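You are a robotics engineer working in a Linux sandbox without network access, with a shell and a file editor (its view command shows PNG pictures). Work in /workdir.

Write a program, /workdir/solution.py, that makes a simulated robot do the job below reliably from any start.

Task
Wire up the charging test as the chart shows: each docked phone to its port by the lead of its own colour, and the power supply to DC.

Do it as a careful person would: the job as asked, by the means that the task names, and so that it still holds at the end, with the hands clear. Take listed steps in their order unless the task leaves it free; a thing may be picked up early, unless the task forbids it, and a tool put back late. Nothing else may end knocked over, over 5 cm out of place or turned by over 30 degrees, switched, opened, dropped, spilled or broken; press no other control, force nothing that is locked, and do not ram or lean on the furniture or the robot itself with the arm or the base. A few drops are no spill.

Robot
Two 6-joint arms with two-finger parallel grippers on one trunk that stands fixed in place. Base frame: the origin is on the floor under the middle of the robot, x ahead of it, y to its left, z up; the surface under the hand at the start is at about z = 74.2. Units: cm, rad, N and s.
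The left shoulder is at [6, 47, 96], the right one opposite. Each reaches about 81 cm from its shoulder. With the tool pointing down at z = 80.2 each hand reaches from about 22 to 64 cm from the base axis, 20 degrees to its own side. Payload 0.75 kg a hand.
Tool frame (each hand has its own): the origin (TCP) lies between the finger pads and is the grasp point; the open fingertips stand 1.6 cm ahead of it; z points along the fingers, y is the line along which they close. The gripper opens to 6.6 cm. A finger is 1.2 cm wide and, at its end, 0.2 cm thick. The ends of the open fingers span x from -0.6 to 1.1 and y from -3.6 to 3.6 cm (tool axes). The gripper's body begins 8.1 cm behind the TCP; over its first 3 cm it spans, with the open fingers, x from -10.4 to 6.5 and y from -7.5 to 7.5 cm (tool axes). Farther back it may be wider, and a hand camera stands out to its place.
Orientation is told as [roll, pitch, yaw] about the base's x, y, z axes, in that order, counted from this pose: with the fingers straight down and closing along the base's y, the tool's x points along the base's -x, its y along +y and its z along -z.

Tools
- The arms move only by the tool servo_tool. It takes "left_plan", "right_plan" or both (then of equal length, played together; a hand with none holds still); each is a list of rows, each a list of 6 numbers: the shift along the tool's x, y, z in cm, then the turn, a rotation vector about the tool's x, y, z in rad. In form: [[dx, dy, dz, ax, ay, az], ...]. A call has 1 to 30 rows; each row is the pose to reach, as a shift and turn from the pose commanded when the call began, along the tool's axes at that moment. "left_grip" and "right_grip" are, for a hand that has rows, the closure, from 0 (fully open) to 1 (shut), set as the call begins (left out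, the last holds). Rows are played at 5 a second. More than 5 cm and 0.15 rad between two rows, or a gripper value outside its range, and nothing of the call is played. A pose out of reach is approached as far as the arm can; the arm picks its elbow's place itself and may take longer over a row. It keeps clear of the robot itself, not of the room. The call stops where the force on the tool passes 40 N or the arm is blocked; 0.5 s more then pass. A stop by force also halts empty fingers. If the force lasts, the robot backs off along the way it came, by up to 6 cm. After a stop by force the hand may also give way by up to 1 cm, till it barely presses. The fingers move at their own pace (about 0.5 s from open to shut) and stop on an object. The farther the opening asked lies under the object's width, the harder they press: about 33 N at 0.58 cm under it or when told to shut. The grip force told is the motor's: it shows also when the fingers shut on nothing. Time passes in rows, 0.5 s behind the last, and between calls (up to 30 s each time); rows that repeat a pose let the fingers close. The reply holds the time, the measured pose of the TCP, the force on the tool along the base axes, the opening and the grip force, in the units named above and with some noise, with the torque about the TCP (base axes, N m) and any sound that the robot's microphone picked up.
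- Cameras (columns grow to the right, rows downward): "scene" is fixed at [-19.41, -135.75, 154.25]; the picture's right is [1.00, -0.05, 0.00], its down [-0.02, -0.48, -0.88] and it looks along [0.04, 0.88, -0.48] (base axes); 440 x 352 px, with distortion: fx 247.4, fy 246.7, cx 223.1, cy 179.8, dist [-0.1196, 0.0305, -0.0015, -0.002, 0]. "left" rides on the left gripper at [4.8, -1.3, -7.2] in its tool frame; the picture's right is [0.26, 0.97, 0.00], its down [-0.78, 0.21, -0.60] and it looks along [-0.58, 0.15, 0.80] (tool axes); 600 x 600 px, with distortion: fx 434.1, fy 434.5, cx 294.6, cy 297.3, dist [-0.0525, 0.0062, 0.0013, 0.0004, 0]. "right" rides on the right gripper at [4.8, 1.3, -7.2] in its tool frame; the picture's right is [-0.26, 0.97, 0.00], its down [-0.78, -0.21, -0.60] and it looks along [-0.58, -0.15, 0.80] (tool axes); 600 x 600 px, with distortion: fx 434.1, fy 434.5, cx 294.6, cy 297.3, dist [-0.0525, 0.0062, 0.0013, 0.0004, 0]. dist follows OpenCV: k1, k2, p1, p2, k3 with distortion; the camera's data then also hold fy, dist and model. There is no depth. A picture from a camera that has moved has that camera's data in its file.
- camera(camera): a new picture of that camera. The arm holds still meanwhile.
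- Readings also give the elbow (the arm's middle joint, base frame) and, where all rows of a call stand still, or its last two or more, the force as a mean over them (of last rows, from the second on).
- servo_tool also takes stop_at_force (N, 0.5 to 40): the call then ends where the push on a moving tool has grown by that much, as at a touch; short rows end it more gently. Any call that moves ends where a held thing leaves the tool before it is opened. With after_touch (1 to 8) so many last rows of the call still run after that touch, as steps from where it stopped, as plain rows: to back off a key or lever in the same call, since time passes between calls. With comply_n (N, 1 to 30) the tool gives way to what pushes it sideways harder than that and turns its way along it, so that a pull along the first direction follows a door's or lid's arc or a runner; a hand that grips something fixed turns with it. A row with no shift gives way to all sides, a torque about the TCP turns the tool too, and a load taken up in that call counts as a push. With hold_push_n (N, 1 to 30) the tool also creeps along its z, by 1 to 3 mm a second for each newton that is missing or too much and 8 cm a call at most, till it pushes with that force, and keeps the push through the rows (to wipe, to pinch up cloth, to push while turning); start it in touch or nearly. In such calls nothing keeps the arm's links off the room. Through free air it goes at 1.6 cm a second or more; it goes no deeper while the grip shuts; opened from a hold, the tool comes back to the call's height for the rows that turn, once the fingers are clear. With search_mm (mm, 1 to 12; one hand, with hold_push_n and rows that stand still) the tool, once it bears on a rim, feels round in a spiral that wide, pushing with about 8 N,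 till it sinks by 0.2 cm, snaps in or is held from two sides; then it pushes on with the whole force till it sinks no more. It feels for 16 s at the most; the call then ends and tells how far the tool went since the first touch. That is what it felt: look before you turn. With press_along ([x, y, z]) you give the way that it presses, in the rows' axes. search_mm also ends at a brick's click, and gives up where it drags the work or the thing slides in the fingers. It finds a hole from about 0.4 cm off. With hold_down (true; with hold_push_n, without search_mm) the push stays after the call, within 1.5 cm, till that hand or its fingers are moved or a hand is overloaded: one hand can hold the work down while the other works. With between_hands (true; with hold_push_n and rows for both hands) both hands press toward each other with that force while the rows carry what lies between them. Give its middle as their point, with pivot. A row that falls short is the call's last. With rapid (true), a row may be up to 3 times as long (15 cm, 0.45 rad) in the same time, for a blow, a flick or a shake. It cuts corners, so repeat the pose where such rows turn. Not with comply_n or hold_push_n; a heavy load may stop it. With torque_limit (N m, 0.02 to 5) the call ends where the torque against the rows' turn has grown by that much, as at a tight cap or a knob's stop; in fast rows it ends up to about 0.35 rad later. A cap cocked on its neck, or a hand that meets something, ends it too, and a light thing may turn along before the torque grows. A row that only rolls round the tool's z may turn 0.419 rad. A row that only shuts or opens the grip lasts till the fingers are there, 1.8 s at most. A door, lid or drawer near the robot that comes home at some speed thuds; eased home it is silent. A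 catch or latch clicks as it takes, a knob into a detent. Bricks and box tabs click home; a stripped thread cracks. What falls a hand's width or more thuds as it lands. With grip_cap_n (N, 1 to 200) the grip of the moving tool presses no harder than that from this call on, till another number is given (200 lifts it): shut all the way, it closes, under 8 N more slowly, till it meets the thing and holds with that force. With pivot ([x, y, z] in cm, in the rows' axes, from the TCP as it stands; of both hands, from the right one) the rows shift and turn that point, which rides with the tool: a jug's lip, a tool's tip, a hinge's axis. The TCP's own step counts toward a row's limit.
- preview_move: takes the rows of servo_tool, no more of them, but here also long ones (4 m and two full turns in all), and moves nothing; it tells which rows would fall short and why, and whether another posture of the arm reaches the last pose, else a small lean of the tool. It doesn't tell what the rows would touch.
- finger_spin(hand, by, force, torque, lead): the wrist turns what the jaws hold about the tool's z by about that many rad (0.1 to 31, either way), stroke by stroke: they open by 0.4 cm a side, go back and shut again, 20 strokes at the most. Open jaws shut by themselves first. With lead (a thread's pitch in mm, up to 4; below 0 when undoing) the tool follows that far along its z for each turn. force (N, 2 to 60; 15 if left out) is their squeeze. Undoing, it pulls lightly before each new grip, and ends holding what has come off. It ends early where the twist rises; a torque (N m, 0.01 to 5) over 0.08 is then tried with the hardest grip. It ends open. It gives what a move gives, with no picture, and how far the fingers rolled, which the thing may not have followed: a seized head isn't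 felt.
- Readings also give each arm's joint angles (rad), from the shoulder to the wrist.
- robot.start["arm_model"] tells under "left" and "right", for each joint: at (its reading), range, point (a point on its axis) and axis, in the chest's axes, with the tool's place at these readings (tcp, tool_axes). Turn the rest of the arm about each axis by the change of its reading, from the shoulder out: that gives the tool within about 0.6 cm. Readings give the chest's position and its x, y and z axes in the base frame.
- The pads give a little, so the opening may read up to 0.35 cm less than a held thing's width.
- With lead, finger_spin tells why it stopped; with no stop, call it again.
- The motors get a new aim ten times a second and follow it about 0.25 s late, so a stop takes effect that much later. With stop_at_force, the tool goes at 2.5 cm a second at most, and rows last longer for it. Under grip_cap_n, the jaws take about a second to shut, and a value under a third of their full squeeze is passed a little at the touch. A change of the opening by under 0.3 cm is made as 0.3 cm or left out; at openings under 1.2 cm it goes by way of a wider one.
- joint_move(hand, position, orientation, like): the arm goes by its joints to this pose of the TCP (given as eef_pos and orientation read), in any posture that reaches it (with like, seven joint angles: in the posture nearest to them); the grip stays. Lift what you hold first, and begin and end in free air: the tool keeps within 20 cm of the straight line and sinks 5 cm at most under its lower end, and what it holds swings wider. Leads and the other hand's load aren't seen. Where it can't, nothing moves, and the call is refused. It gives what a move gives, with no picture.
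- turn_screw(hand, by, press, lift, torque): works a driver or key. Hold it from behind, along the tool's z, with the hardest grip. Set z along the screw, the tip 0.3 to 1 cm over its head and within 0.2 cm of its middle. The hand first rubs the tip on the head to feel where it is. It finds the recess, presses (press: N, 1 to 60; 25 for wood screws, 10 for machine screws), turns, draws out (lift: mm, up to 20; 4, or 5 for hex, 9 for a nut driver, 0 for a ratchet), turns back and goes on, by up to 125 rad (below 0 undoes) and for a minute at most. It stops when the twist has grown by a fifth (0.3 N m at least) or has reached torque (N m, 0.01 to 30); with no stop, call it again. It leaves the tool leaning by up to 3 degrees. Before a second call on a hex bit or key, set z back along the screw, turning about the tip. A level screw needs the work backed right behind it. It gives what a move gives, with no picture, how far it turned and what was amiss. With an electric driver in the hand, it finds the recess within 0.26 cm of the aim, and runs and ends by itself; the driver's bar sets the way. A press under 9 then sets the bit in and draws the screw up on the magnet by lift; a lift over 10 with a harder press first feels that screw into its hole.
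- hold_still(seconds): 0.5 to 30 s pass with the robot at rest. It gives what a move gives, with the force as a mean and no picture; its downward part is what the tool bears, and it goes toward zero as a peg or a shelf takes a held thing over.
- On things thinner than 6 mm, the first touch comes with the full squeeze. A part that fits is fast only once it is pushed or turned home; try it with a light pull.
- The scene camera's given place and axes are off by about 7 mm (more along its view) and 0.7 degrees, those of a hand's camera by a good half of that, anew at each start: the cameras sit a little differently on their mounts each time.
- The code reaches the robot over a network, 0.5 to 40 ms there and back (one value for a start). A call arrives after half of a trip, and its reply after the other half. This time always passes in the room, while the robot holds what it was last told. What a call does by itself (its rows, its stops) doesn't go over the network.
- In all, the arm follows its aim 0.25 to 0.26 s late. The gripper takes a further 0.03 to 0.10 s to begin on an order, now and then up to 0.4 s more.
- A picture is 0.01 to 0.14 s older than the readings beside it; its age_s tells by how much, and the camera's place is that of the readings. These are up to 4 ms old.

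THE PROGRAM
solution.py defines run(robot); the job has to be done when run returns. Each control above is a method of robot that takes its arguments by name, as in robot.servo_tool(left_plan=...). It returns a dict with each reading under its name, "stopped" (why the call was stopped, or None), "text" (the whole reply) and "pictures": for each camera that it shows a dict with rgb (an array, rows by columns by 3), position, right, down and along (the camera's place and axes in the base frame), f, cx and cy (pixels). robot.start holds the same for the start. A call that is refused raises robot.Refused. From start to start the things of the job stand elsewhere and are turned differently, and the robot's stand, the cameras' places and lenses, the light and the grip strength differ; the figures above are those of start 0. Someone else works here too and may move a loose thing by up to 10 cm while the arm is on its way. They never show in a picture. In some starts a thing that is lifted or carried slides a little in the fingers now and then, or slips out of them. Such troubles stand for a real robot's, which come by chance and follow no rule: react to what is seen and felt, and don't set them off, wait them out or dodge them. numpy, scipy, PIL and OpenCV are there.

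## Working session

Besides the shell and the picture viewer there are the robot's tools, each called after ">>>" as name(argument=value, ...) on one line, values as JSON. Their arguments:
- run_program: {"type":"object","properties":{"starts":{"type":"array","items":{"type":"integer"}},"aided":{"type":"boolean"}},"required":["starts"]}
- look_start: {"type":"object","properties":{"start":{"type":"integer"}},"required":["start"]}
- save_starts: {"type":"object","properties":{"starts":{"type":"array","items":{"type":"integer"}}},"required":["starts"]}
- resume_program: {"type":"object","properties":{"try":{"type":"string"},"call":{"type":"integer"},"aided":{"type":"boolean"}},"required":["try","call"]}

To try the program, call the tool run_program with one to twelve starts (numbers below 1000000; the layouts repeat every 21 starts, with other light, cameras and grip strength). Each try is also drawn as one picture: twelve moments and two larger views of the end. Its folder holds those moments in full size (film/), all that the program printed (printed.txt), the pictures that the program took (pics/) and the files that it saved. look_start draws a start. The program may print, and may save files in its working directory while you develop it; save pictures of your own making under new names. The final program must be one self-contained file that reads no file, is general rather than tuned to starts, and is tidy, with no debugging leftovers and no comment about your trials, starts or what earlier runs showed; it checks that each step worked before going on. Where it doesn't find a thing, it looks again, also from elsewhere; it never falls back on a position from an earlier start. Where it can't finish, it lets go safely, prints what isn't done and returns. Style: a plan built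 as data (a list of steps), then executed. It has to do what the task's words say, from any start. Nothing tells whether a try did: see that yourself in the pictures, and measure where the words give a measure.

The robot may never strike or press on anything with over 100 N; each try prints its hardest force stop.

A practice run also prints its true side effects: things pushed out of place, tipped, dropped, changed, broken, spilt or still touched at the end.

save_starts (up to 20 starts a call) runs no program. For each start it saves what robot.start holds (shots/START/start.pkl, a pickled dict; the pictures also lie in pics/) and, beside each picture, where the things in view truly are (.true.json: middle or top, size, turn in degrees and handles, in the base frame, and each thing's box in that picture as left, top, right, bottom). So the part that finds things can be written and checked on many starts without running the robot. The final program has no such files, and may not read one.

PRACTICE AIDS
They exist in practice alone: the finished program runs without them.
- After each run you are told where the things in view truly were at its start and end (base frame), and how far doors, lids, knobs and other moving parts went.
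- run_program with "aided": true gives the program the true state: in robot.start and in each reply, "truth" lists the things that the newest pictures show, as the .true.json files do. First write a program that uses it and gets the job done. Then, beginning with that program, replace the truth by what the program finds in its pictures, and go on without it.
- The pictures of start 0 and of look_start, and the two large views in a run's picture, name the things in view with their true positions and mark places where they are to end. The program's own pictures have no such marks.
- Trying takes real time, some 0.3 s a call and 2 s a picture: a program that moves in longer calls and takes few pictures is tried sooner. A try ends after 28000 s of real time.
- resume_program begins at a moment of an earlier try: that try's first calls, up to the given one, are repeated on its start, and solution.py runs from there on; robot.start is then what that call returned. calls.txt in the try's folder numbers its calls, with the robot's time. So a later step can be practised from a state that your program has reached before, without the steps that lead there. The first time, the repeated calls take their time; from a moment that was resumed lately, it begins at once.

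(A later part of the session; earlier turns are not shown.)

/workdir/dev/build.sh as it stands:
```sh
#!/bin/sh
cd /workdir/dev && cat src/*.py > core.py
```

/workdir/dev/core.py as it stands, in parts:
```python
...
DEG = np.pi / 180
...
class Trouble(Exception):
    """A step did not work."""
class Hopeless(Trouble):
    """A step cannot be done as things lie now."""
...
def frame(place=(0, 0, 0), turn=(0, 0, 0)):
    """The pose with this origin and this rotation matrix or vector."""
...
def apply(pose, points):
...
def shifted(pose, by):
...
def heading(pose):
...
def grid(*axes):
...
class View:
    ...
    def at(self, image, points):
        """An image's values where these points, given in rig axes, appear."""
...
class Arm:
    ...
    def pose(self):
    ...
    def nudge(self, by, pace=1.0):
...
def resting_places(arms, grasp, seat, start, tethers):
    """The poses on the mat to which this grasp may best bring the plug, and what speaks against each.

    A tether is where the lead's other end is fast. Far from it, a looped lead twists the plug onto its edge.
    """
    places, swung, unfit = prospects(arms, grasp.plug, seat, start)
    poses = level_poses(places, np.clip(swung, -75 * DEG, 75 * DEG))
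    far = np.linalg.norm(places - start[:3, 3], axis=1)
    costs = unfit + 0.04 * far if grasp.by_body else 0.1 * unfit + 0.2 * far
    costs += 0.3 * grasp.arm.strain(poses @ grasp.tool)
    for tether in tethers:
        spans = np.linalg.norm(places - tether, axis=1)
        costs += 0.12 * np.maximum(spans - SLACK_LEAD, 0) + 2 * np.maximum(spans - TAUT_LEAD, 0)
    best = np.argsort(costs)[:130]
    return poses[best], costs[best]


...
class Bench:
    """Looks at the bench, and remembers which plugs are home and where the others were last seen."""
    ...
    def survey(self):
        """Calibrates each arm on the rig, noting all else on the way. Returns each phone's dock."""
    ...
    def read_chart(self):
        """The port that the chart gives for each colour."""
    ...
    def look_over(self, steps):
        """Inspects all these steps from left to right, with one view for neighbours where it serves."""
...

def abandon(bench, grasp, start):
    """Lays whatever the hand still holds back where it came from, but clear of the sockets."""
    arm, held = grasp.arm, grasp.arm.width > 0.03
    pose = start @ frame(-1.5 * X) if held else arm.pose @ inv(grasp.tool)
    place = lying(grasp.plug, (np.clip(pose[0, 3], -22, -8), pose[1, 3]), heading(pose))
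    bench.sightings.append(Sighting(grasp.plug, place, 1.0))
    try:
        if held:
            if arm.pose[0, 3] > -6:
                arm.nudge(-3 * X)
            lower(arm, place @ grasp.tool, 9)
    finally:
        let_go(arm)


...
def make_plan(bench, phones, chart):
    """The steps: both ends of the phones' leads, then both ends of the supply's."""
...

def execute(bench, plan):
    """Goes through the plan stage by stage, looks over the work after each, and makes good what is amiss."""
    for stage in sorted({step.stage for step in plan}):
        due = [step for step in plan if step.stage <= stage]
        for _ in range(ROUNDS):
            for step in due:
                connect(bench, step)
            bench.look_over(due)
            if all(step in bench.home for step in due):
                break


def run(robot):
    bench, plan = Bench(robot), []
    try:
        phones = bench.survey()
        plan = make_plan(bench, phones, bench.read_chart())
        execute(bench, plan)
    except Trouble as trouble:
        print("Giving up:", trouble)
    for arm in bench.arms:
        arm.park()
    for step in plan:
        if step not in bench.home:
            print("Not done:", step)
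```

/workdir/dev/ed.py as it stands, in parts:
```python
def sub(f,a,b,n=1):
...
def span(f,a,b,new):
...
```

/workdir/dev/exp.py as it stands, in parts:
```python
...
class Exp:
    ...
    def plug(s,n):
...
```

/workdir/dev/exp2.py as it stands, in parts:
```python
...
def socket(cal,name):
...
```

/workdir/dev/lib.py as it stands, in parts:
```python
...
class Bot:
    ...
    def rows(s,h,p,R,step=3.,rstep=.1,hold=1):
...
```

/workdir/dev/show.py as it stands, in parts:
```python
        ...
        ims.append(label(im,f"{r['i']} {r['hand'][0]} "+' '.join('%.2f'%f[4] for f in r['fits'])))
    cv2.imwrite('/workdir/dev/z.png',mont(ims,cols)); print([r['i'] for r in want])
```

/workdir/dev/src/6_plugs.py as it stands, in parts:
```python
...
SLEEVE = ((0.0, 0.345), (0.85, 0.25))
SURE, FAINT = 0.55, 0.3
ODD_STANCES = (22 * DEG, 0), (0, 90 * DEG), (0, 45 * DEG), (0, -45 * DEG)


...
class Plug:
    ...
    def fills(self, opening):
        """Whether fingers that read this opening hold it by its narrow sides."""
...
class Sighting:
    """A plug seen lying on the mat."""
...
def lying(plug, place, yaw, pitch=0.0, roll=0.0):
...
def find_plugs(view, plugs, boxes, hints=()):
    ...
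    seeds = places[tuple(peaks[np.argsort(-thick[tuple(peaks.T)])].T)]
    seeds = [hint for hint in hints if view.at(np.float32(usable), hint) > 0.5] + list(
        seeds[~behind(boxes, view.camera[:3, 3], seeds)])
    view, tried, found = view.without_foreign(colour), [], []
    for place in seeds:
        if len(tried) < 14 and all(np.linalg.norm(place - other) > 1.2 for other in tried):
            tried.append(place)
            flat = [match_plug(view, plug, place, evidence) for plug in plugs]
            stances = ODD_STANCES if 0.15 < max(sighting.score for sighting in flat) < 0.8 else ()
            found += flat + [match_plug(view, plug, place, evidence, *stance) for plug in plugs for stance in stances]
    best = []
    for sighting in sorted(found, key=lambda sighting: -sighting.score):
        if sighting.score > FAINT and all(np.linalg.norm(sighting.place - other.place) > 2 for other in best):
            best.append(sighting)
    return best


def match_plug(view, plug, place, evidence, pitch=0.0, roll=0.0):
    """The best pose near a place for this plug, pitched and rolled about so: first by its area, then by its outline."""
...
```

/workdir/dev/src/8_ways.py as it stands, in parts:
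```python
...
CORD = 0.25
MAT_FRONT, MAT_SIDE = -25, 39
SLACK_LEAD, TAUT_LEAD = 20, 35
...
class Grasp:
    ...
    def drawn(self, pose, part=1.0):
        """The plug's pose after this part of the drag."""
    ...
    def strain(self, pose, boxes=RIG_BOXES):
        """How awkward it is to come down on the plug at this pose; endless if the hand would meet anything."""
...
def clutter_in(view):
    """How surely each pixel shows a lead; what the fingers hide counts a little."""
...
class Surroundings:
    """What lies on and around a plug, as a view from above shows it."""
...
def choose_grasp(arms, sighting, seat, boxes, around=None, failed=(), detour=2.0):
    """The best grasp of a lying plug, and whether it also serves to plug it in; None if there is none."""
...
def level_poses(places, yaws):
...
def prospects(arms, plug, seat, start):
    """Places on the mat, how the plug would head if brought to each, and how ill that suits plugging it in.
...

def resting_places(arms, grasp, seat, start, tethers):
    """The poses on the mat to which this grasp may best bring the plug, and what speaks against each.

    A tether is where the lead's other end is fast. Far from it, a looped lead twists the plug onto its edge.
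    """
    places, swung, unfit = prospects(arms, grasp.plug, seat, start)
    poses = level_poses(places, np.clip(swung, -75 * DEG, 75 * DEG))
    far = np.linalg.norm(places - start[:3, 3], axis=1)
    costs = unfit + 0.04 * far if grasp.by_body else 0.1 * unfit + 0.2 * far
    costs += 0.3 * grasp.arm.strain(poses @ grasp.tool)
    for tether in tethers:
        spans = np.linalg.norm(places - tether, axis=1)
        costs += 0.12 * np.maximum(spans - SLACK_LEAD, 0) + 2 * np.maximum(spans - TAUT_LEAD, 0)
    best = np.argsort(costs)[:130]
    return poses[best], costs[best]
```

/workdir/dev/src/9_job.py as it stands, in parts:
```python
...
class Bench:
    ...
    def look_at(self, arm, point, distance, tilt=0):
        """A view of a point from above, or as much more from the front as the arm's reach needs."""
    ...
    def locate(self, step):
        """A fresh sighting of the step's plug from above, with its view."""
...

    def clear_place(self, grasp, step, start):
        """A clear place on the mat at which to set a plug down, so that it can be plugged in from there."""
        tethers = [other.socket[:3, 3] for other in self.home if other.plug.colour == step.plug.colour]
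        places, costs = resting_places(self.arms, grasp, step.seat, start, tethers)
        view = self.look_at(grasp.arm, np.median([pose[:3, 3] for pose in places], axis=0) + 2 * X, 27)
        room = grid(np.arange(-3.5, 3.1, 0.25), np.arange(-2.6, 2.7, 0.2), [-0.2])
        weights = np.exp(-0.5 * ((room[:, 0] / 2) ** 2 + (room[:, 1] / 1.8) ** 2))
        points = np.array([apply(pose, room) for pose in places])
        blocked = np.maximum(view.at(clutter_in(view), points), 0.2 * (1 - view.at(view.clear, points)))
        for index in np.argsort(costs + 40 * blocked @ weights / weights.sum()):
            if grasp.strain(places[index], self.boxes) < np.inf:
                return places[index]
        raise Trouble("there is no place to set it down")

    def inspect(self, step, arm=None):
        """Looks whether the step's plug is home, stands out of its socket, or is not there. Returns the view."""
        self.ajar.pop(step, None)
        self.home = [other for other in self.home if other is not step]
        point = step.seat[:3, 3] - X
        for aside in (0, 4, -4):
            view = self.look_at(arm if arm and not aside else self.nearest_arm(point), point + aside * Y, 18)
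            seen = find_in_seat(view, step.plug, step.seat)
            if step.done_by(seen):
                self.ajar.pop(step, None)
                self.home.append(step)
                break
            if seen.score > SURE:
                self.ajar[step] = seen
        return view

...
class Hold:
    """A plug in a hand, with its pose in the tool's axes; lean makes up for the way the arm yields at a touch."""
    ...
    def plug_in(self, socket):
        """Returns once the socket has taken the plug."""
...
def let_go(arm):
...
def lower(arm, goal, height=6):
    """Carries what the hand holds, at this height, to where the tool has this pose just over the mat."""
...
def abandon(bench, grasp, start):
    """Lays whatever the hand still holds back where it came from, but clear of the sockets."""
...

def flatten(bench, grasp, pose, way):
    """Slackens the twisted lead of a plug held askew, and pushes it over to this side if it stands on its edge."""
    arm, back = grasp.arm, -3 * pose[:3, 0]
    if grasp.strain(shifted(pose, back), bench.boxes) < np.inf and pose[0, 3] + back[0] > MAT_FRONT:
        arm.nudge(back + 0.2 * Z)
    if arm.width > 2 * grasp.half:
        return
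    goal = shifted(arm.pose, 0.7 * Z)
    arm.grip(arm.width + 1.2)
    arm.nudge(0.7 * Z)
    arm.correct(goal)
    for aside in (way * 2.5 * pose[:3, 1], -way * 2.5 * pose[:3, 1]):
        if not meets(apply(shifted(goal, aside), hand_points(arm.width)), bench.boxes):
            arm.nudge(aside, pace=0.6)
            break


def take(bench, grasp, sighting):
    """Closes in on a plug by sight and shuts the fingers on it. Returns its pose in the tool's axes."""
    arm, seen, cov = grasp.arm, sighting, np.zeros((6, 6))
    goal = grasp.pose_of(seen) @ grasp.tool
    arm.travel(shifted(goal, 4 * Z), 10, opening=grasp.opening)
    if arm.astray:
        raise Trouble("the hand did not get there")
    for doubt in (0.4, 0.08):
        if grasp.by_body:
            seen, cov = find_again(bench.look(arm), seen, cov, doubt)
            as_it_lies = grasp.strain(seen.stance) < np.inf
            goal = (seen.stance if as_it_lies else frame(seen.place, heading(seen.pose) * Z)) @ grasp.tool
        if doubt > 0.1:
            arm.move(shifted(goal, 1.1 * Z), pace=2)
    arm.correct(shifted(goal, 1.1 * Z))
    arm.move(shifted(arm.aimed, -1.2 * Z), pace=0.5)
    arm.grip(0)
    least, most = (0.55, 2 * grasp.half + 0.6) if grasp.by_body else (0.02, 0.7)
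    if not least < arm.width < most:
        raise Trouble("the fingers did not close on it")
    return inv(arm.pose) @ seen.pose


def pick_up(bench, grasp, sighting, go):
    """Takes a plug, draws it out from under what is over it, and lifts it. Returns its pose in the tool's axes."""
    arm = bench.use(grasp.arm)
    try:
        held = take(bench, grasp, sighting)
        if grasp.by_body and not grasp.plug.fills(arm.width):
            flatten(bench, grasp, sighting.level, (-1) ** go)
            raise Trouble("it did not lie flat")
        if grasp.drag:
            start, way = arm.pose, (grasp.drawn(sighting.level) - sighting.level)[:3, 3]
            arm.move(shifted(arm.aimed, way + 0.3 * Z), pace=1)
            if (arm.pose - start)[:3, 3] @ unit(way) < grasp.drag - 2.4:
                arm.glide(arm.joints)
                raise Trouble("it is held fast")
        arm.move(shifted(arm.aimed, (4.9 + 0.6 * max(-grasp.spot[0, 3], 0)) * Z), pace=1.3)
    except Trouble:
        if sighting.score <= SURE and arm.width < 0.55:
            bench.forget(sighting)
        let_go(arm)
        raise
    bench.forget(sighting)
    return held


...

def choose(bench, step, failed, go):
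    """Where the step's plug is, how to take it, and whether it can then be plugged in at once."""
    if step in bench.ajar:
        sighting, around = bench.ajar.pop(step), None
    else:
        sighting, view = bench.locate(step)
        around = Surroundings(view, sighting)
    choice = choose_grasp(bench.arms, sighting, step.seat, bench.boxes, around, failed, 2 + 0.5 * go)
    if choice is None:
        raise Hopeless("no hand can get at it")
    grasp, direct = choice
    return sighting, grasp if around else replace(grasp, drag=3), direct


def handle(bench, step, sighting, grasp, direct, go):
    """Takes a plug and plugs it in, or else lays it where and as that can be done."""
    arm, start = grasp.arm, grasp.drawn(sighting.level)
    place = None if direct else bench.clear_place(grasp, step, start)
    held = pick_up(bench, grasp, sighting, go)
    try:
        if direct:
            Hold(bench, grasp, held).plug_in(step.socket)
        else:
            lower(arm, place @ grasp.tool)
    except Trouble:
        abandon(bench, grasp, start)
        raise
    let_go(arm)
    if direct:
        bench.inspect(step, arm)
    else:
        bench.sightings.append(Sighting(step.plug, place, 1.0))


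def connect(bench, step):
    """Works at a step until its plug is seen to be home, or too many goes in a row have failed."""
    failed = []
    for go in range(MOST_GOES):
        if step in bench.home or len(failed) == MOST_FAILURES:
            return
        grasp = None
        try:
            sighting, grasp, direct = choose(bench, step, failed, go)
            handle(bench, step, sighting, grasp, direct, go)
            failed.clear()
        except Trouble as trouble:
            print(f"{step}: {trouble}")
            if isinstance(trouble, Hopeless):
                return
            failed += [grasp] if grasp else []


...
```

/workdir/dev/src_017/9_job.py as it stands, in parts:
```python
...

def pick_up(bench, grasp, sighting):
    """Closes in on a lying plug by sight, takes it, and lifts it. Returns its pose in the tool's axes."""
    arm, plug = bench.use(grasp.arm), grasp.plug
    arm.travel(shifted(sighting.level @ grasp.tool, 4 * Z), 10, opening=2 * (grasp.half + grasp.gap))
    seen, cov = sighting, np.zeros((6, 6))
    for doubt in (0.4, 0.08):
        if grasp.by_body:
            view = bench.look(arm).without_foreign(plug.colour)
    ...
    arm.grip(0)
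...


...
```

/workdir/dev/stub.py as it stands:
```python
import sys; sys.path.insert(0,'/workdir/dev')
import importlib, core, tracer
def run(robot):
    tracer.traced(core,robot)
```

```bash
cd /workdir/dev && cp -r src src_027 && python3 - <<'E'
from ed import *
sub('6_plugs.py','''SURE, FAINT = 0.55, 0.3
ODD_STANCES = (22 * DEG, 0), (0, 90 * DEG), (0, 45 * DEG), (0, -45 * DEG)
''','''SURE, FAINT = 0.55, 0.3
NOSE_DOWN, ON_EDGE = (22 * DEG, 0), (0, 90 * DEG)
''')
sub('6_plugs.py','''            stances = ODD_STANCES if 0.15 < max(sighting.score for sighting in flat) < 0.8 else ()
            found += flat + [match_plug(view, plug, place, evidence, *stance) for plug in plugs for stance in stances]
''','''            top = max(sighting.score for sighting in flat)
            stances = (NOSE_DOWN, ON_EDGE) if colour in HUES and 0.15 < top < 0.8 else ()
            odd = [match_plug(view, plug, place, evidence, *stance) for plug in plugs for stance in stances]
            found += flat + [sighting for sighting in odd if sighting.score > max(0.62, top + 0.1)]
''')
span('9_job.py','def flatten(','def take(','''def slacken(bench, grasp, pose):
    """Moves a plug that is held askew back along its lead, which eases the twist on it."""
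    back = -3 * pose[:3, 0]
    if grasp.strain(shifted(pose, back), bench.boxes) < np.inf and pose[0, 3] + back[0] > MAT_FRONT:
        grasp.arm.nudge(back + 0.2 * Z)


''')
sub('9_job.py','def pick_up(bench, grasp, sighting, go):','def pick_up(bench, grasp, sighting):')
sub('9_job.py','''        if grasp.by_body and not grasp.plug.fills(arm.width):
            flatten(bench, grasp, sighting.level, (-1) ** go)
''','''        if grasp.by_body and arm.width > 2 * grasp.half + 0.03:
            slacken(bench, grasp, sighting.level)
''')
span('9_job.py','    def clear_place(','    def inspect(','''    def clear_place(self, grasp, step, start, view=None, roll=0.0):
        """A clear place on the mat at which to set a plug down, so that it can be plugged in from there.

        A plug that stands on its edge is set down well away from where it was, rolled by this much.
        """
        tethers = [other.socket[:3, 3] for other in self.home if other.plug.colour == step.plug.colour]
        places, costs = resting_places(self.arms, grasp, step.seat, start, tethers, roll)
        view = view or self.look_at(grasp.arm, np.median(places[:, :3, 3], axis=0) + 2 * X, 27)
        room = grid(np.arange(-3.5, 3.1, 0.25), np.arange(-2.6, 2.7, 0.2), [CORD])
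        weights = np.exp(-0.5 * ((room[:, 0] / 2) ** 2 + (room[:, 1] / 1.8) ** 2))
        points = np.array([apply(frame(pose[:3, 3] * [1, 1, 0], heading(pose) * Z), room) for pose in places])
        blocked = np.maximum(view.at(clutter_in(view), points), 0.2 * (1 - view.at(view.clear, points)))
        for index in np.argsort(costs + 40 * blocked @ weights / weights.sum()):
            if grasp.strain(places[index], self.boxes) < np.inf:
                return places[index]
        raise Trouble("there is no place to set it down")

''')
span('8_ways.py','def resting_places(',None,'''def resting_places(arms, grasp, seat, start, tethers, roll):
    """The poses on the mat to which this grasp may best bring the plug, and what speaks against each.

    A tether is where the lead's other end is fast. Far from it, a looped lead twists the plug onto its edge.
    """
    places, swung, unfit = prospects(arms, grasp.plug, seat, start)
    poses = level_poses(places + abs(roll) * Z, np.clip(swung, -75 * DEG, 75 * DEG)) @ frame(turn=roll * X)
    far = np.linalg.norm(places - start[:3, 3], axis=1)
    costs = unfit + 0.04 * far if grasp.by_body else 0.1 * unfit + 0.2 * far
    costs += 0.3 * grasp.arm.strain(poses @ grasp.tool) + (roll != 0) * np.maximum(6 - far, 0)
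    for tether in tethers:
        spans = np.linalg.norm(places - tether, axis=1)
        costs += 0.12 * np.maximum(spans - SLACK_LEAD, 0) + 2 * np.maximum(spans - TAUT_LEAD, 0)
    best = np.argsort(costs)[:130]
    return poses[best], costs[best]


''')
span('9_job.py','def choose(bench','def connect(','''def choose(bench, step, failed, go):
    """Where the step's plug is, a view of it, how to take it, and whether it can then be plugged in at once."""
    sighting, view = (bench.ajar.pop(step), None) if step in bench.ajar else bench.locate(step)
    around = view and Surroundings(view, sighting)
    choice = choose_grasp(bench.arms, sighting, step.seat, bench.boxes, around, failed, 2 + 0.5 * go)
    if choice is None:
        raise Hopeless("no hand can get at it")
    grasp, direct = choice
    return sighting, view, grasp if around else replace(grasp, drag=3), direct


def handle(bench, step, sighting, view, grasp, direct, go):
    """Takes a plug and plugs it in, or else lays it where and as that can be done."""
    arm, start = grasp.arm, grasp.drawn(sighting.level)
    place = None if direct else bench.clear_place(grasp, step, start)
    held = pick_up(bench, grasp, sighting)
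    try:
        if grasp.by_body and not step.plug.fills(arm.width):
            place = bench.clear_place(grasp, step, start, view if direct else None, (-1) ** go * 35 * DEG)
        if place is None:
            Hold(bench, grasp, held).plug_in(step.socket)
        else:
            lower(arm, place @ grasp.tool)
    except Trouble:
        abandon(bench, grasp, start)
        raise
    let_go(arm)
    if place is None:
        bench.inspect(step, arm)
    else:
        bench.sightings.append(Sighting(step.plug, lying(step.plug, place[:3, 3], heading(place)), 1.0))


''')
E
grep -n "choose(bench\|handle(bench" src/9_job.py
```

```text
455:def choose(bench, step, failed, go):
466:def handle(bench, step, sighting, view, grasp, direct, go):
496:            sighting, grasp, direct = choose(bench, step, failed, go)
497:            handle(bench, step, sighting, grasp, direct, go)
```

```bash
cd /workdir/dev && python3 - <<'E'
from ed import *
span('9_job.py','    def clear_place(','    def inspect(','''    def clear_place(self, grasp, step, start, view=None, least=0):
        """A clear place on the mat, at least this far from the start, from which a plug can be plugged in."""
        tethers = [other.socket[:3, 3] for other in self.home if other.plug.colour == step.plug.colour]
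        places, costs = resting_places(self.arms, grasp, step.seat, start, tethers, least)
        view = view or self.look_at(grasp.arm, np.median(places[:, :3, 3], axis=0) + 2 * X, 27)
        room = grid(np.arange(-3.5, 3.1, 0.25), np.arange(-2.6, 2.7, 0.2), [-0.2])
        weights = np.exp(-0.5 * ((room[:, 0] / 2) ** 2 + (room[:, 1] / 1.8) ** 2))
        points = np.array([apply(pose, room) for pose in places])
        blocked = np.maximum(view.at(clutter_in(view), points), 0.2 * (1 - view.at(view.clear, points)))
        for index in np.argsort(costs + 40 * blocked @ weights / weights.sum()):
            if grasp.strain(places[index], self.boxes) < np.inf:
                return places[index]
        raise Trouble("there is no place to set it down")

''')
sub('8_ways.py','def resting_places(arms, grasp, seat, start, tethers, roll):','def resting_places(arms, grasp, seat, start, tethers, least):')
sub('8_ways.py','level_poses(places + abs(roll) * Z, np.clip(swung, -75 * DEG, 75 * DEG)) @ frame(turn=roll * X)','level_poses(places, np.clip(swung, -75 * DEG, 75 * DEG))')
sub('8_ways.py','(roll != 0) * np.maximum(6 - far, 0)','np.maximum(least - far, 0)')
span('9_job.py','def handle(bench','def connect(','''def handle(bench, step, sighting, view, grasp, direct, go):
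    """Takes a plug and plugs it in, or else lays it where and as that can be done."""
    arm, start = grasp.arm, grasp.drawn(sighting.level)
    place = None if direct else bench.clear_place(grasp, step, start)
    held = pick_up(bench, grasp, sighting)
    try:
        if grasp.by_body and not step.plug.fills(arm.width):
            place = bench.clear_place(grasp, step, start, view, least=6) if direct and view else place
            tip_over(bench, grasp, place, (-1) ** go)
        elif direct:
            Hold(bench, grasp, held).plug_in(step.socket)
        else:
            lower(arm, place @ grasp.tool)
    except Trouble:
        abandon(bench, grasp, start)
        raise
    let_go(arm)
    if place is None:
        bench.inspect(step, arm)
    else:
        bench.sightings.append(Sighting(step.plug, place, 1.0))


''')
sub('9_job.py','''def abandon(bench''','''def tip_over(bench, grasp, place, way):
    """Sets down a plug that was taken standing on its edge, leaning to this side so that it falls flat."""
    if place is None:
        raise Trouble("it is not squarely in the fingers")
    poses = [shifted(place, roll * Z) @ frame(turn=way * roll * X) for roll in (0.6, 0.4, 0.2)]
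    lower(grasp.arm, next((pose for pose in poses if grasp.strain(pose, bench.boxes) < np.inf), place) @ grasp.tool)


def abandon(bench''')
sub('9_job.py','''            sighting, grasp, direct = choose(bench, step, failed, go)
            handle(bench, step, sighting, grasp, direct, go)''','''            sighting, view, grasp, direct = choose(bench, step, failed, go)
            handle(bench, step, sighting, view, grasp, direct, go)''')
span('9_job.py','def run(robot):',None,'''def run(robot):
    bench = Bench(robot)
    try:
        phones = bench.survey()
        plan = make_plan(bench, phones, bench.read_chart())
    except Trouble as trouble:
        print("Not done: any of the wiring, as", trouble)
    else:
        execute(bench, plan)
        for step in plan:
            if step not in bench.home:
                print("Not done:", step)
    for arm in bench.arms:
        attempt(arm.park)
''')
sub('9_job.py','''            bench.look_over(due)
''','''            attempt(bench.look_over, due)
''')
sub('9_job.py','''def execute(bench''','''def attempt(action, *arguments):
    """Does something that moves an empty hand, once more if it is stopped."""
    for _ in range(2):
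        try:
            return action(*arguments)
        except Trouble as trouble:
            print(trouble)


def execute(bench''')
E
sh build.sh && python3 -c "import core" && cp core.py ../solution.py
```

```text
(no output)
```

>>> run_program(starts=[3])

```text
start 3: the program ran to its end; ended at 554 s after 449 calls; force stops 0; side effects: none; picture: runs/028_start3/film.png
truly, at the start (base frame, cm): red lead middle [34.6, -18.7, 74.5]; red slim plug middle [42.3, -9.5, 74.6], turned -60.0 degrees; red wide plug middle [46.3, -17.5, 74.6], turned -64.0 degrees; green lead middle [37.3, 19.8, 74.4]; green slim plug middle [49.2, 20.7, 74.6], turned -108.0 degrees; green wide plug middle [46.5, 12.1, 74.6], turned -108.0 degrees; yellow lead middle [29.8, -0.1, 74.1]; yellow slim plug middle [41.1, -3.8, 74.6], turned -130.0 degrees; yellow wide plug middle [35.4, -10.6, 74.6], turned -130.0 degrees; blue lead middle [27.6, -25.5, 74.2]; blue slim plug middle [37.8, -19.3, 74.6], turned -84.0 degrees; blue wide plug middle [39.2, -28.2, 74.6], turned -81.0 degrees; black lead middle [34.3, -38.0, 74.4]; black round plug middle [46.2, -39.3, 74.7], turned -118.0 degrees; black round plug middle [42.0, -47.2, 74.7], turned -118.0 degrees; docked phone middle [59.3, -28.5, 77.6], turned -97.0 degrees
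truly, at the end (base frame, cm): red lead middle [45.0, -1.0, 75.6]; red slim plug middle [55.7, 10.1, 77.6], turned -95.0 degrees; green lead middle [43.4, -5.8, 75.7]; green slim plug middle [54.7, 1.3, 77.6], turned -97.0 degrees; yellow lead middle [43.8, -15.2, 76.9]; blue lead middle [47.5, -20.7, 76.6]; blue slim plug middle [50.2, -36.3, 77.6], turned -103.0 degrees; black lead middle [41.6, -32.3, 75.8]; black round plug middle [49.0, -46.4, 77.4], turned -96.0 degrees; short parts rest middle [49.8, 37.1, 74.8], turned -97.0 degrees; phone battery middle [53.0, 34.1, 75.7], turned -97.0 degrees; docked phone middle [58.3, -37.4, 77.6], turned -97.0 degrees; stripped phone frame middle [57.9, 58.8, 76.6], turned -97.0 degrees; docked phone middle [59.3, -28.5, 77.6], turned -97.0 degrees; freshly glued phone middle [41.8, -74.3, 76.1], turned -97.0 degrees
```

View /workdir/runs/028_start3/film.png

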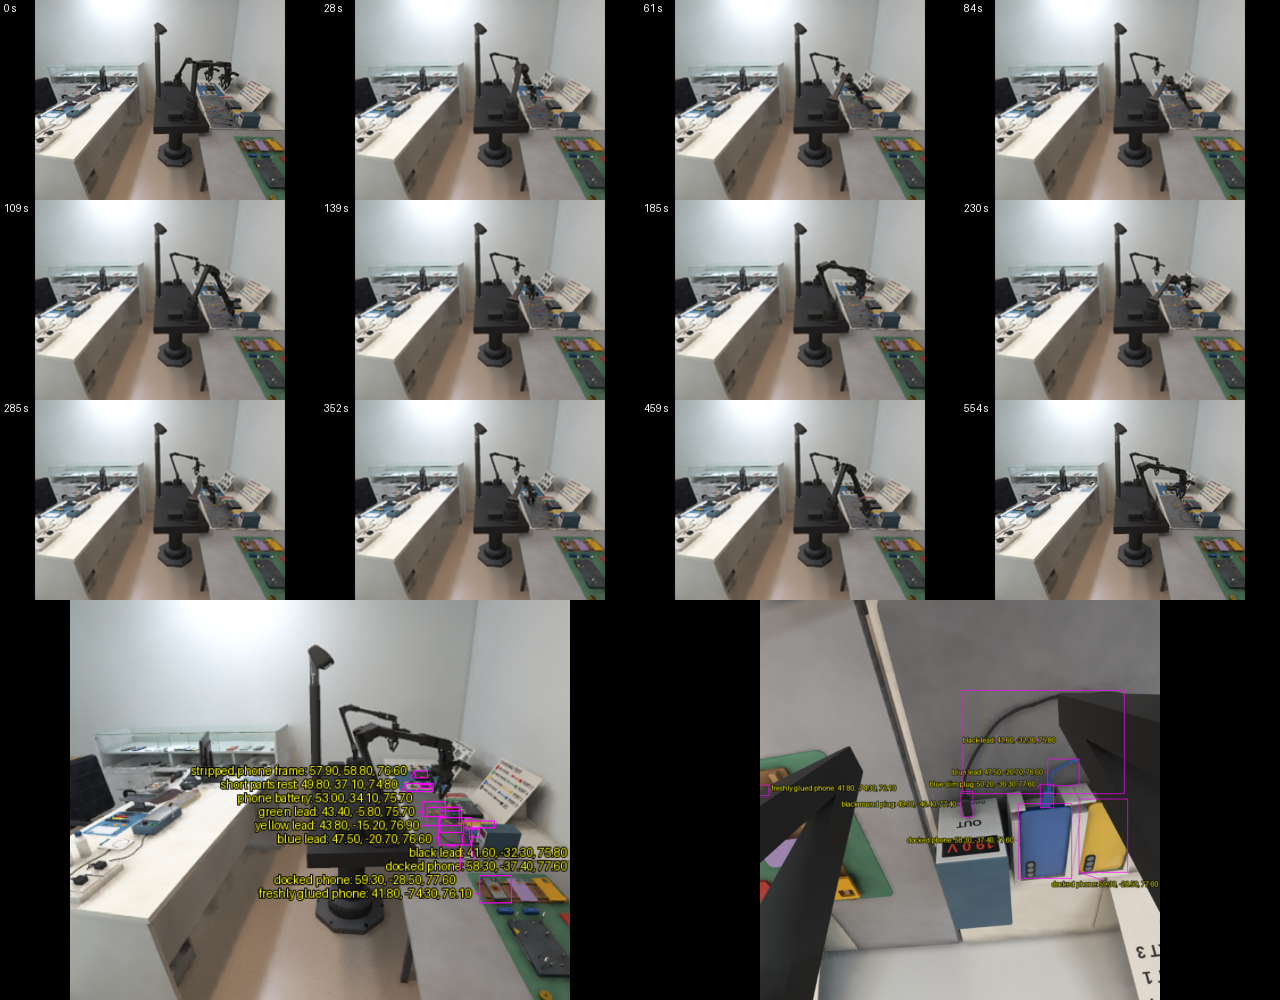

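```bash
cd /workdir && cat runs/028_start3/printed.txt; ls runs/028_start3 runs/028_start3/film; cp dev/stub.py solution.py; df -h . | tail -1
```

```text
runs/028_start3:
calls.txt
film
film.png
pics
printed.txt
solution.py

runs/028_start3/film:
00_0s.png
01_28s.png
02_61s.png
03_84s.png
04_109s.png
05_139s.png
06_185s.png
07_230s.png
08_285s.png
09_352s.png
10_459s.png
11_554s.png
/dev/vda        252G  1.9G   80G   3% /
```

```bash
cd /workdir && ls runs/028_start3/pics | tail -12; cat > dev/endv.py <<'E'
"""endv.py RUNGLOB n size: montage of the last n pictures of each run (upright)."""
import sys,glob,cv2,numpy as np
n=int(sys.argv[2]); size=int(sys.argv[3]); rows=[]
for d in sorted(glob.glob('/workdir/runs/'+sys.argv[1])):
    fs=sorted(glob.glob(d+'/pics/*.png'),key=lambda f:int(f.split('/')[-1].split('_')[0]))[-n:]
    ims=[cv2.resize(cv2.imread(f)[::-1,::-1][0:400],(size,size*2//3),interpolation=cv2.INTER_AREA) for f in fs]
    row=np.hstack(ims); cv2.putText(row,d.split('/')[-1],(4,14),0,.5,(255,255,255),1); rows.append(row)
cv2.imwrite('/workdir/dev/z.png',np.vstack(rows))
E
python3 dev/endv.py '028*' 5 380
```

```text
464_right.json
464_right.png
483_right.json
483_right.png
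487_left.json
487_left.png
490_right.json
490_right.png
492_right.json
492_right.png
494_right.json
494_right.png
```

View /workdir/dev/z.png

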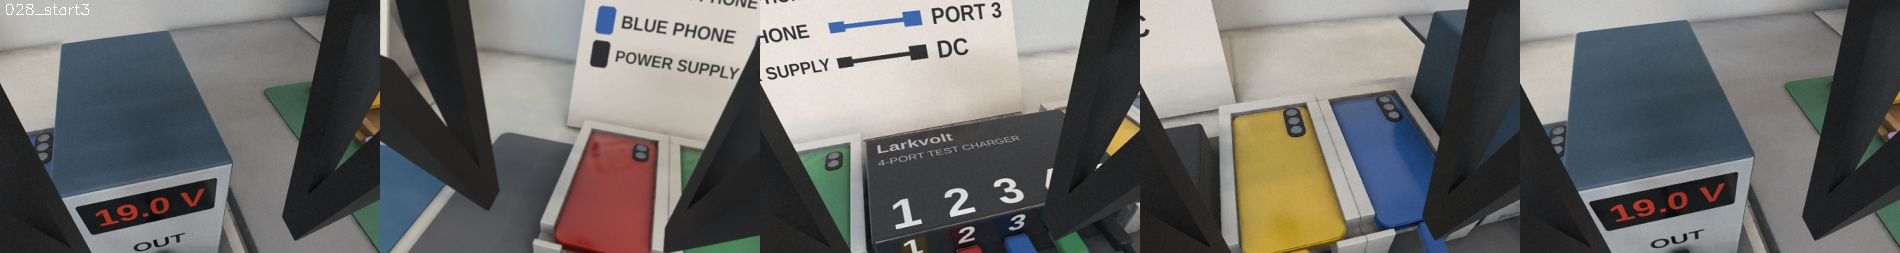

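```bash
cd /workdir && sed -i 's/\[0:400\],(size,size\*2\/\/3)/[300:600],(size,size\/\/2)/' dev/endv.py
```

```text
(no output)
```

>>> run_program(starts=[4,5,6,7,8,9])

```text
start 4: the program ran to its end; ended at 532 s after 446 calls; force stops 0; side effects: none; picture: runs/029_start4/film.png
truly, at the start (base frame, cm): red lead middle [31.8, 11.9, 74.5]; red slim plug middle [43.7, 10.2, 74.6], turned -121.0 degrees; red wide plug middle [39.1, 2.5, 74.6], turned -121.0 degrees; green lead middle [39.0, 36.6, 74.4]; green slim plug middle [50.4, 40.1, 74.6], turned -95.0 degrees; green wide plug middle [49.7, 31.1, 74.6], turned -95.0 degrees; yellow lead middle [32.2, 19.0, 74.5]; yellow slim plug middle [42.1, 25.9, 74.6], turned -79.0 degrees; yellow wide plug middle [43.9, 17.1, 74.7], turned -78.0 degrees; blue lead middle [30.4, -3.3, 74.4]; blue slim plug middle [42.2, -3.2, 74.6], turned -112.0 degrees; blue wide plug middle [39.0, -11.6, 74.6], turned -112.0 degrees; black lead middle [26.1, -19.9, 74.4]; black round plug middle [37.9, -17.8, 74.7], turned -102.0 degrees; black round plug middle [36.0, -26.6, 74.7], turned -102.0 degrees; docked phone middle [53.8, -11.7, 77.6], turned -104.0 degrees
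truly, at the end (base frame, cm): red lead middle [43.3, 21.2, 76.3]; red wide plug middle [50.3, 7.7, 77.4], turned -105.0 degrees; green lead middle [42.9, 9.2, 76.7]; green slim plug middle [52.9, 18.3, 77.6], turned -101.0 degrees; green wide plug middle [48.7, 0.9, 77.4], turned -105.0 degrees; yellow lead middle [42.5, 3.4, 76.3]; yellow slim plug middle [46.0, -9.8, 77.6], turned 74.0 degrees; yellow wide plug middle [51.1, 11.1, 77.3], turned 77.0 degrees; blue lead middle [40.1, -5.9, 76.2]; blue wide plug middle [49.5, 4.3, 77.4], turned -102.0 degrees; black lead middle [35.9, -13.0, 75.8]; black round plug middle [47.8, -2.6, 77.4], turned -101.0 degrees; black round plug middle [41.4, -28.2, 77.4], turned -104.0 degrees; freshly glued phone middle [30.7, -54.9, 76.1], turned -104.0 degrees; lilac back glass middle [40.4, -57.3, 75.7], turned -104.0 degrees; ribbed wooden rest middle [40.4, -57.3, 74.9], turned -104.0 degrees

start 5: the program ran to its end; ended at 582 s after 483 calls; force stops 0; side effects: none; picture: runs/029_start5/film.png
truly, at the start (base frame, cm): red lead middle [34.2, -0.1, 74.5]; red slim plug middle [44.4, 5.9, 74.6], turned -80.0 degrees; red wide plug middle [45.9, -2.9, 74.6], turned -81.0 degrees; green lead middle [45.2, 27.9, 74.4]; green slim plug middle [56.6, 24.3, 74.6], turned -129.0 degrees; green wide plug middle [50.9, 17.4, 74.6], turned -130.0 degrees; yellow lead middle [36.6, 6.4, 74.4]; yellow slim plug middle [47.9, 10.2, 74.6], turned -93.0 degrees; yellow wide plug middle [47.4, 1.2, 74.6], turned -94.0 degrees; blue lead middle [32.9, -22.1, 74.4]; blue slim plug middle [44.5, -19.6, 74.6], turned -100.0 degrees; blue wide plug middle [43.0, -28.4, 74.6], turned -100.0 degrees;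 black lead middle [26.0, -19.4, 74.4]; black round plug middle [37.1, -23.7, 74.7], turned -133.0 degrees; black round plug middle [31.0, -30.3, 74.7], turned -133.0 degrees; docked phone middle [56.4, -24.5, 77.6], turned -99.0 degrees
truly, at the end (base frame, cm): red lead middle [42.8, 6.1, 75.6]; red slim plug middle [54.6, 14.3, 77.6], turned -98.0 degrees; green lead middle [41.5, -0.8, 75.9]; green slim plug middle [53.2, 5.5, 77.6], turned -100.0 degrees; yellow lead middle [40.9, -9.8, 76.0]; blue lead middle [42.2, -20.5, 76.1]; blue slim plug middle [47.0, -32.0, 77.6], turned -101.0 degrees; black lead middle [38.6, -27.4, 75.7]; black round plug middle [45.3, -41.9, 77.4], turned -99.0 degrees; short parts rest middle [50.0, 41.4, 74.8], turned -99.0 degrees; phone battery middle [53.0, 38.3, 75.7], turned -99.0 degrees; docked phone middle [54.9, -33.4, 77.6], turned -100.0 degrees; freshly glued phone middle [36.7, -69.4, 76.1], turned -99.0 degrees; docked phone middle [56.4, -24.5, 77.6], turned -99.0 degrees; lilac back glass middle [46.6, -71.0, 75.7], turned -99.0 degrees; ribbed wooden rest middle [46.6, -71.0, 74.9], turned -99.0 degrees

start 6: the program ran to its end; ended at 626 s after 491 calls; force stops 1, the hardest at 47 N; side effects: none; picture: runs/029_start6/film.png
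truly, at the start (base frame, cm): red lead middle [38.5, -18.8, 74.4]; red slim plug middle [50.0, -15.6, 74.6], turned -95.0 degrees; red wide plug middle [49.0, -24.5, 74.6], turned -97.0 degrees; green lead middle [29.5, 17.1, 73.8]; green slim plug middle [41.2, 15.7, 74.6], turned -119.0 degrees; green wide plug middle [37.0, 7.8, 74.6], turned -119.0 degrees; yellow lead middle [37.6, 0.3, 74.4]; yellow slim plug middle [48.1, 5.8, 74.6], turned -84.0 degrees; yellow wide plug middle [49.1, -3.1, 74.6], turned -84.0 degrees; blue lead middle [28.7, -14.1, 74.1]; blue slim plug middle [40.6, -12.5, 74.6], turned -105.0 degrees; blue wide plug middle [38.1, -21.4, 74.7], turned -105.0 degrees; black lead middle [29.9, -43.4, 74.4]; black round plug middle [39.2, -35.8, 74.7], turned -73.0 degrees; black round plug middle [41.9, -44.3, 74.7], turned -73.0 degrees; docked phone middle [59.8, -35.1, 77.6], turned -95.0 degrees
truly, at the end (base frame, cm): red lead middle [45.7, 0.2, 76.1]; red slim plug middle [56.1, 12.3, 77.6], turned -94.0 degrees; green lead middle [44.0, -4.5, 75.7]; green slim plug middle [55.2, 3.4, 77.6], turned -95.0 degrees; blue lead middle [46.9, -21.2, 76.5]; blue slim plug middle [51.8, -34.3, 77.6], turned -101.0 degrees; black lead middle [43.4, -29.6, 75.6]; black round plug middle [50.9, -44.4, 77.4], turned -95.0 degrees; short parts rest middle [49.4, 39.1, 74.8], turned -95.0 degrees; phone battery middle [52.7, 36.2, 75.7], turned -95.0 degrees; docked phone middle [59.9, -35.1, 77.6], turned -95.0 degrees; stripped phone frame middle [56.9, 61.0, 76.6], turned -95.0 degrees; docked phone middle [60.7, -26.2, 77.6], turned -95.0 degrees; freshly glued phone middle [44.3, -72.4, 76.1], turned -95.0 degrees
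22 blue slim plug into the blue phone: the left arm was stopped on its way

start 7: the program ran to its end; ended at 553 s after 475 calls; force stops 0; side effects: none; picture: runs/029_start7/film.png
truly, at the start (base frame, cm): red lead middle [28.5, 8.8, 74.5]; red slim plug middle [37.0, 17.9, 74.6], turned -63.0 degrees; red wide plug middle [40.4, 8.4, 74.6], turned -70.0 degrees; green lead middle [24.5, 29.1, 74.4]; green slim plug middle [34.7, 35.2, 74.6], turned -81.0 degrees; green wide plug middle [36.2, 26.4, 74.6], turned -81.0 degrees; yellow lead middle [30.8, 24.7, 74.4]; yellow slim plug middle [40.0, 32.3, 74.6], turned -73.0 degrees; yellow wide plug middle [42.8, 23.7, 74.6], turned -73.0 degrees; blue lead middle [33.3, 10.0, 74.5]; blue slim plug middle [44.8, 12.6, 74.6], turned -100.0 degrees; blue wide plug middle [43.4, 3.6, 74.6], turned -98.0 degrees; black lead middle [33.0, -5.1, 74.4]; black round plug middle [45.0, -4.5, 74.7], turned -109.0 degrees; black round plug middle [42.0, -13.0, 74.7], turned -109.0 degrees; docked phone middle [56.3, 24.6, 77.6], turned -90.0 degrees
truly, at the end (base frame, cm): red lead middle [44.1, 17.9, 77.2]; red wide plug middle [48.1, 13.6, 77.4], turned -89.0 degrees; green lead middle [37.7, 16.1, 75.7]; green slim plug middle [48.3, 24.6, 77.6], turned -90.0 degrees; green wide plug middle [48.1, 6.7, 77.4], turned -95.0 degrees; yellow lead middle [39.4, 6.9, 77.3]; yellow slim plug middle [47.9, -4.2, 77.5], turned -93.0 degrees; yellow wide plug middle [48.2, 17.1, 77.4], turned -88.0 degrees; blue lead middle [38.9, -0.7, 75.7]; blue wide plug middle [48.1, 10.1, 77.3], turned 90.0 degrees; black lead middle [39.1, -10.1, 75.6]; black round plug middle [48.1, 3.1, 77.4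], turned -90.0 degrees; freshly glued phone middle [43.7, -51.8, 76.1], turned -90.0 degrees; short parts rest middle [39.5, 59.7, 74.8], turned -90.0 degrees; end stop middle [43.2, -62.3, 75.0], turned -90.0 degrees; docked phone middle [56.4, 33.6, 77.6], turned -90.0 degrees
380 black round plug into port DC: it is held fast

start 8: the program ran to its end; ended at 543 s after 459 calls; force stops 0; side effects: none; picture: runs/029_start8/film.png
truly, at the start (base frame, cm): red lead middle [32.9, -4.1, 74.4]; red slim plug middle [44.5, -1.3, 74.6], turned -98.0 degrees; red wide plug middle [43.3, -10.2, 74.6], turned -98.0 degrees; green lead middle [30.0, 24.1, 74.4]; green slim plug middle [41.6, 27.0, 74.6], turned -98.0 degrees; green wide plug middle [40.4, 18.1, 74.6], turned -98.0 degrees; yellow lead middle [26.7, 2.0, 74.4]; yellow slim plug middle [38.6, 1.7, 74.6], turned -114.0 degrees; yellow wide plug middle [35.1, -6.6, 74.6], turned -113.0 degrees; blue lead middle [30.7, -21.5, 74.4]; blue slim plug middle [40.8, -15.3, 74.6], turned -80.0 degrees; blue wide plug middle [42.4, -24.1, 74.6], turned -80.0 degrees; black lead middle [25.4, -27.2, 74.4]; black round plug middle [36.3, -22.1, 74.7], turned -87.0 degrees; black round plug middle [36.8, -31.1, 74.7], turned -87.0 degrees; docked phone middle [59.0, 6.8, 77.6], turned -93.0 degrees
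truly, at the end (base frame, cm): red lead middle [40.7, 6.4, 75.6]; red slim plug middle [51.4, 16.1, 77.6], turned -92.0 degrees; green lead middle [40.1, -1.0, 75.8]; green slim plug middle [51.0, 7.2, 77.6], turned -93.0 degrees; yellow lead middle [40.4, -11.6, 76.5]; blue lead middle [43.2, -20.2, 76.1]; blue slim plug middle [49.2, -30.7, 77.6], turned -95.0 degrees; black lead middle [41.7, -27.8, 77.3]; black round plug middle [48.8, -40.8, 77.4], turned -92.0 degrees; short parts rest middle [43.5, 42.5, 74.8], turned -93.0 degrees; docked phone middle [57.3, -31.2, 77.6], turned -93.0 degrees; stripped phone frame middle [50.0, 64.7, 76.6], turned -93.0 degrees; freshly glued phone middle [43.5, -69.1, 76.1], turned -93.0 degrees; docked phone middle [57.7, -22.2, 77.6], turned -93.0 degrees; lilac back glass middle [53.5, -69.5, 75.7], turned -93.0 degrees; ribbed wooden rest middle [53.5, -69.5, 74.9], turned -93.0 degrees

start 9: the program ran to its end; ended at 568 s after 467 calls; force stops 0; side effects: none; picture: runs/029_start9/film.png
truly, at the start (base frame, cm): red lead middle [34.6, 7.5, 74.5]; red slim plug middle [46.7, 10.7, 74.6], turned -106.0 degrees; red wide plug middle [44.4, 2.0, 74.6], turned -106.0 degrees; green lead middle [24.1, 26.7, 74.0]; green slim plug middle [35.2, 30.8, 74.6], turned -92.0 degrees; green wide plug middle [35.0, 21.8, 74.6], turned -92.0 degrees; yellow lead middle [26.8, 7.2, 74.3]; yellow slim plug middle [36.7, 13.8, 74.6], turned -79.0 degrees; yellow wide plug middle [38.6, 5.0, 74.6], turned -79.0 degrees; blue lead middle [33.0, -7.7, 74.4]; blue slim plug middle [44.5, -4.4, 74.6], turned -96.0 degrees; blue wide plug middle [43.6, -13.4, 74.6], turned -96.0 degrees; black lead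 middle [34.8, -19.6, 74.4]; black round plug middle [46.7, -17.9, 74.7], turned -104.0 degrees; black round plug middle [44.5, -26.6, 74.7], turned -104.0 degrees; docked phone middle [58.1, 20.8, 77.6], turned -89.0 degrees
truly, at the end (base frame, cm): red lead middle [39.8, 18.5, 75.8]; red wide plug middle [50.1, 9.8, 77.4], turned -90.0 degrees; green lead middle [39.5, 11.9, 75.9]; green slim plug middle [50.0, 20.8, 77.6], turned -89.0 degrees; green wide plug middle [50.1, 2.8, 77.4], turned -92.0 degrees; yellow lead middle [42.2, -0.1, 76.3]; yellow slim plug middle [50.2, -8.2, 77.6], turned -91.0 degrees; yellow wide plug middle [50.1, 13.2, 77.4], turned -87.0 degrees; blue lead middle [43.2, -6.0, 76.6]; blue wide plug middle [50.2, 6.2, 77.4], turned -88.0 degrees; black lead middle [41.4, -13.2, 75.9]; black round plug middle [50.2, -0.7, 77.4], turned -89.0 degrees; phone battery middle [44.2, 53.1, 75.7], turned -89.0 degrees; short parts rest middle [40.6, 55.7, 74.8], turned -89.0 degrees; freshly glued phone middle [46.7, -55.8, 76.1], turned -89.0 degrees; docked phone middle [57.9, 29.8, 77.6], turned -89.0 degrees
```

```bash
cd /workdir && sh dev/sm.sh 029
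```

```text
## 029_start4 445 calls
18 red.slim: [l22 -8,4,-17] P15
54 red.wide: [l30 -11,-3,-58] P15
89 blu.wide: [l36 -8,-18,-8] P15
125 blu.slim: [r30 -7,-9,-28] P15
161 yel.slim: [l10 cord-2 drag7 -14,19,11]>-22,14,0 [l30 -19,14,-1]>-14,-9,-50 [r22 -14,-9,-45] P17
230 yel.wide: [l30 g -13,13,44]>-11,6,0 [l30 -12,8,30] P15
280 gre.slim: [l22 -9,35,9] P15
315 gre.wide: [l30 -8,26,26] P15
358 bla.roun: [r30 drag4 -7,-24,2] P17+3
394 bla.roun: [r30 -7,-33,-44] P19
final reds0.03 redw0.03 bluw0.07 blus0.04 yels0.02 yelw0.20 gres0.05 grew0.09 blar0.02
## 029_start5 482 calls
18 red.wide: [r30 -7,5,18] P15
52 blu.wide: [r30 -6,-21,-1] P15
86 blu.slim: [r30 -6,-11,-10] P15
120 yel.slim: [l30 -7,18,6]>-10,-3,-58 [r30 -10,-3,-62] P15
172 red.slim: [l30 -10,13,47] P19
211 yel.wide: [r36 s0.2 -6,7,20] P15
246 gre.wide: [l10 cord-2 drag7 -6,26,-30]>-12,33,-28 [l10 cord-2 -10,32,-20]>-13,30,-41 [l10 cord-2 -11,28,-32]>-16,27,-54 [l30 g -14,25,-47]>-9,0,-67 [r22 -9,0,-69] P15
341 gre.slim: [l30 -3,30,59] P15 ?red.w0.25@381
385 bla.roun: [r10 cord-3 drag8 -11,-18,-38]>-21,-13,-44 [r30 -19,-15,-42] P15
434 bla.roun: [r22 -17,-24,-47] P17 ?red.w0.25@476
final redw0.19 bluw0.10 blus0.06 yels0.03 reds0.03 yelw0.08 grew0.06 gres0.03 blar0.09
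## 029_start6 490 calls
21 blu.slim: STOP@22 !!22:the left arm was stopped on its way [r10 cord-2 -14,-3,-10]>-17,1,7 [r30 -14,1,4] P15
72 yel.wide: [r30 -7,7,11] P15
107 red.slim: [r30 -5,-5,1]>-13,20,75 [l22 -13,20,84] P15
159 blu.wide: [r30 g -9,-4,75] P15
200 red.wide: [r10 cord-6 drag11 -7,-11,-82]>-15,4,-64 [r30 -11,-2,-61] P17
252 gre.wide: [l30 g -20,17,-24]>-16,-1,-54 [r30 -16,-1,-54] P15
306 yel.slim: [l30 -9,16,10]>-16,-3,-66 [r30 g -16,-3,-91] P15
361 gre.slim: [l30 -16,23,75] P17
405 bla.roun: [r12 s0.2 -14,-26,22] P15
441 bla.roun: [r22 -11,-34,-59] P17 ?red.w0.22@486
final blus0.13 yelw0.09 reds0.10 bluw0.11 redw0.22 grew0.02 yels0.05 gres0.01 blar0.01
## 029_start7 474 calls
18 red.slim: [l30 -12,8,28] P15
54 blu.slim: [l30 -5,3,-9]>-10,-17,-67 [r30 -10,-17,-69] P15
107 red.wide: [l22 -9,-1,-45] P15
142 blu.wide: [l30 -6,-9,7] P15
176 gre.wide: [l30 -14,16,9] P15
209 yel.wide: [l30 -7,13,24] P15
243 yel.slim: [l36 -9,22,29] P12
275 gre.slim: [l30 -15,23,74] P15 ?red.s0.33@312 ?red.s0.33@314 ?red.s0.29@316
323 red.slim: [l30 drag3 -1,23,9] <pop@332> P15
367 bla.roun: [r10 cord-2 drag7 -4,-15,-18] !!380:it is held fast [l30 -8,-15,-24] P23-4
421 bla.roun: [r30 g drag4 -7,-23,-19] P17
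final reds0.08 blus0.16 redw0.13 bluw0.19 grew0.16 yelw0.13 yels0.21 gres0.05 blar0.04
## 029_start8 458 calls
18 red.slim: [l30 -7,6,-5] P12
53 yel.wide: [l30 g -15,3,-21] P15 ?yel.w1.63@87
90 red.wide: [r30 -8,-3,-50] P15
124 blu.wide: [r30 -9,-17,12] P15
159 blu.slim: [r30 g -11,-8,-14] P15
193 yel.slim: [r0 cord-4 drag8 -13,9,-26]>-21,9,-36 [r30 -18,7,-33] P15
242 gre.wide: [l30 -12,25,-5]>-15,3,-62 [r22 g -15,3,-62] P15
294 gre.slim: [l30 -11,30,82] P15
338 bla.roun: [r30 -14,-24,-14] P15
372 bla.roun: [r10 cord-2 drag7 -10,-18,-51]>-17,-14,-62 [r22 s0.9 g -16,-16,-89] P15
final reds0.05 yelw0.09 redw0.17 bluw0.11 blus0.08 yels0.15 grew0.03 gres0.05 blar0.03
## 029_start9 466 calls
18 red.slim: [l30 -5,5,-16] P19
55 yel.wide: [l30 g -12,-0,6] P15
90 red.wide: [l30 -9,-2,-89] P19
127 blu.wide: [r30 -8,-20,-7]>-9,-0,52 [l30 -9,-0,53] P15
180 blu.slim: [r30 -7,-10,-35] P15
216 yel.slim: [l10 cord-2 drag7 -15,8,1]>-22,4,-7 [l30 -19,4,-13]>-14,-7,-36 [r12 -14,-7,-71] P12
283 gre.wide: [l30 s0.2 drag4 -16,16,-2] P17
320 gre.slim: [l30 -15,24,72] P15
363 bla.roun: [r10 cord-2 drag7 -5,-24,-14]>-15,-24,-19 [r30 -12,-25,-23] P15
414 bla.roun: [r30 -7,-32,-47] P19
final reds0.03 yelw0.13 redw0.04 bluw0.11 blus0.05 yels0.02 grew0.18 gres0.06 blar0.05
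```

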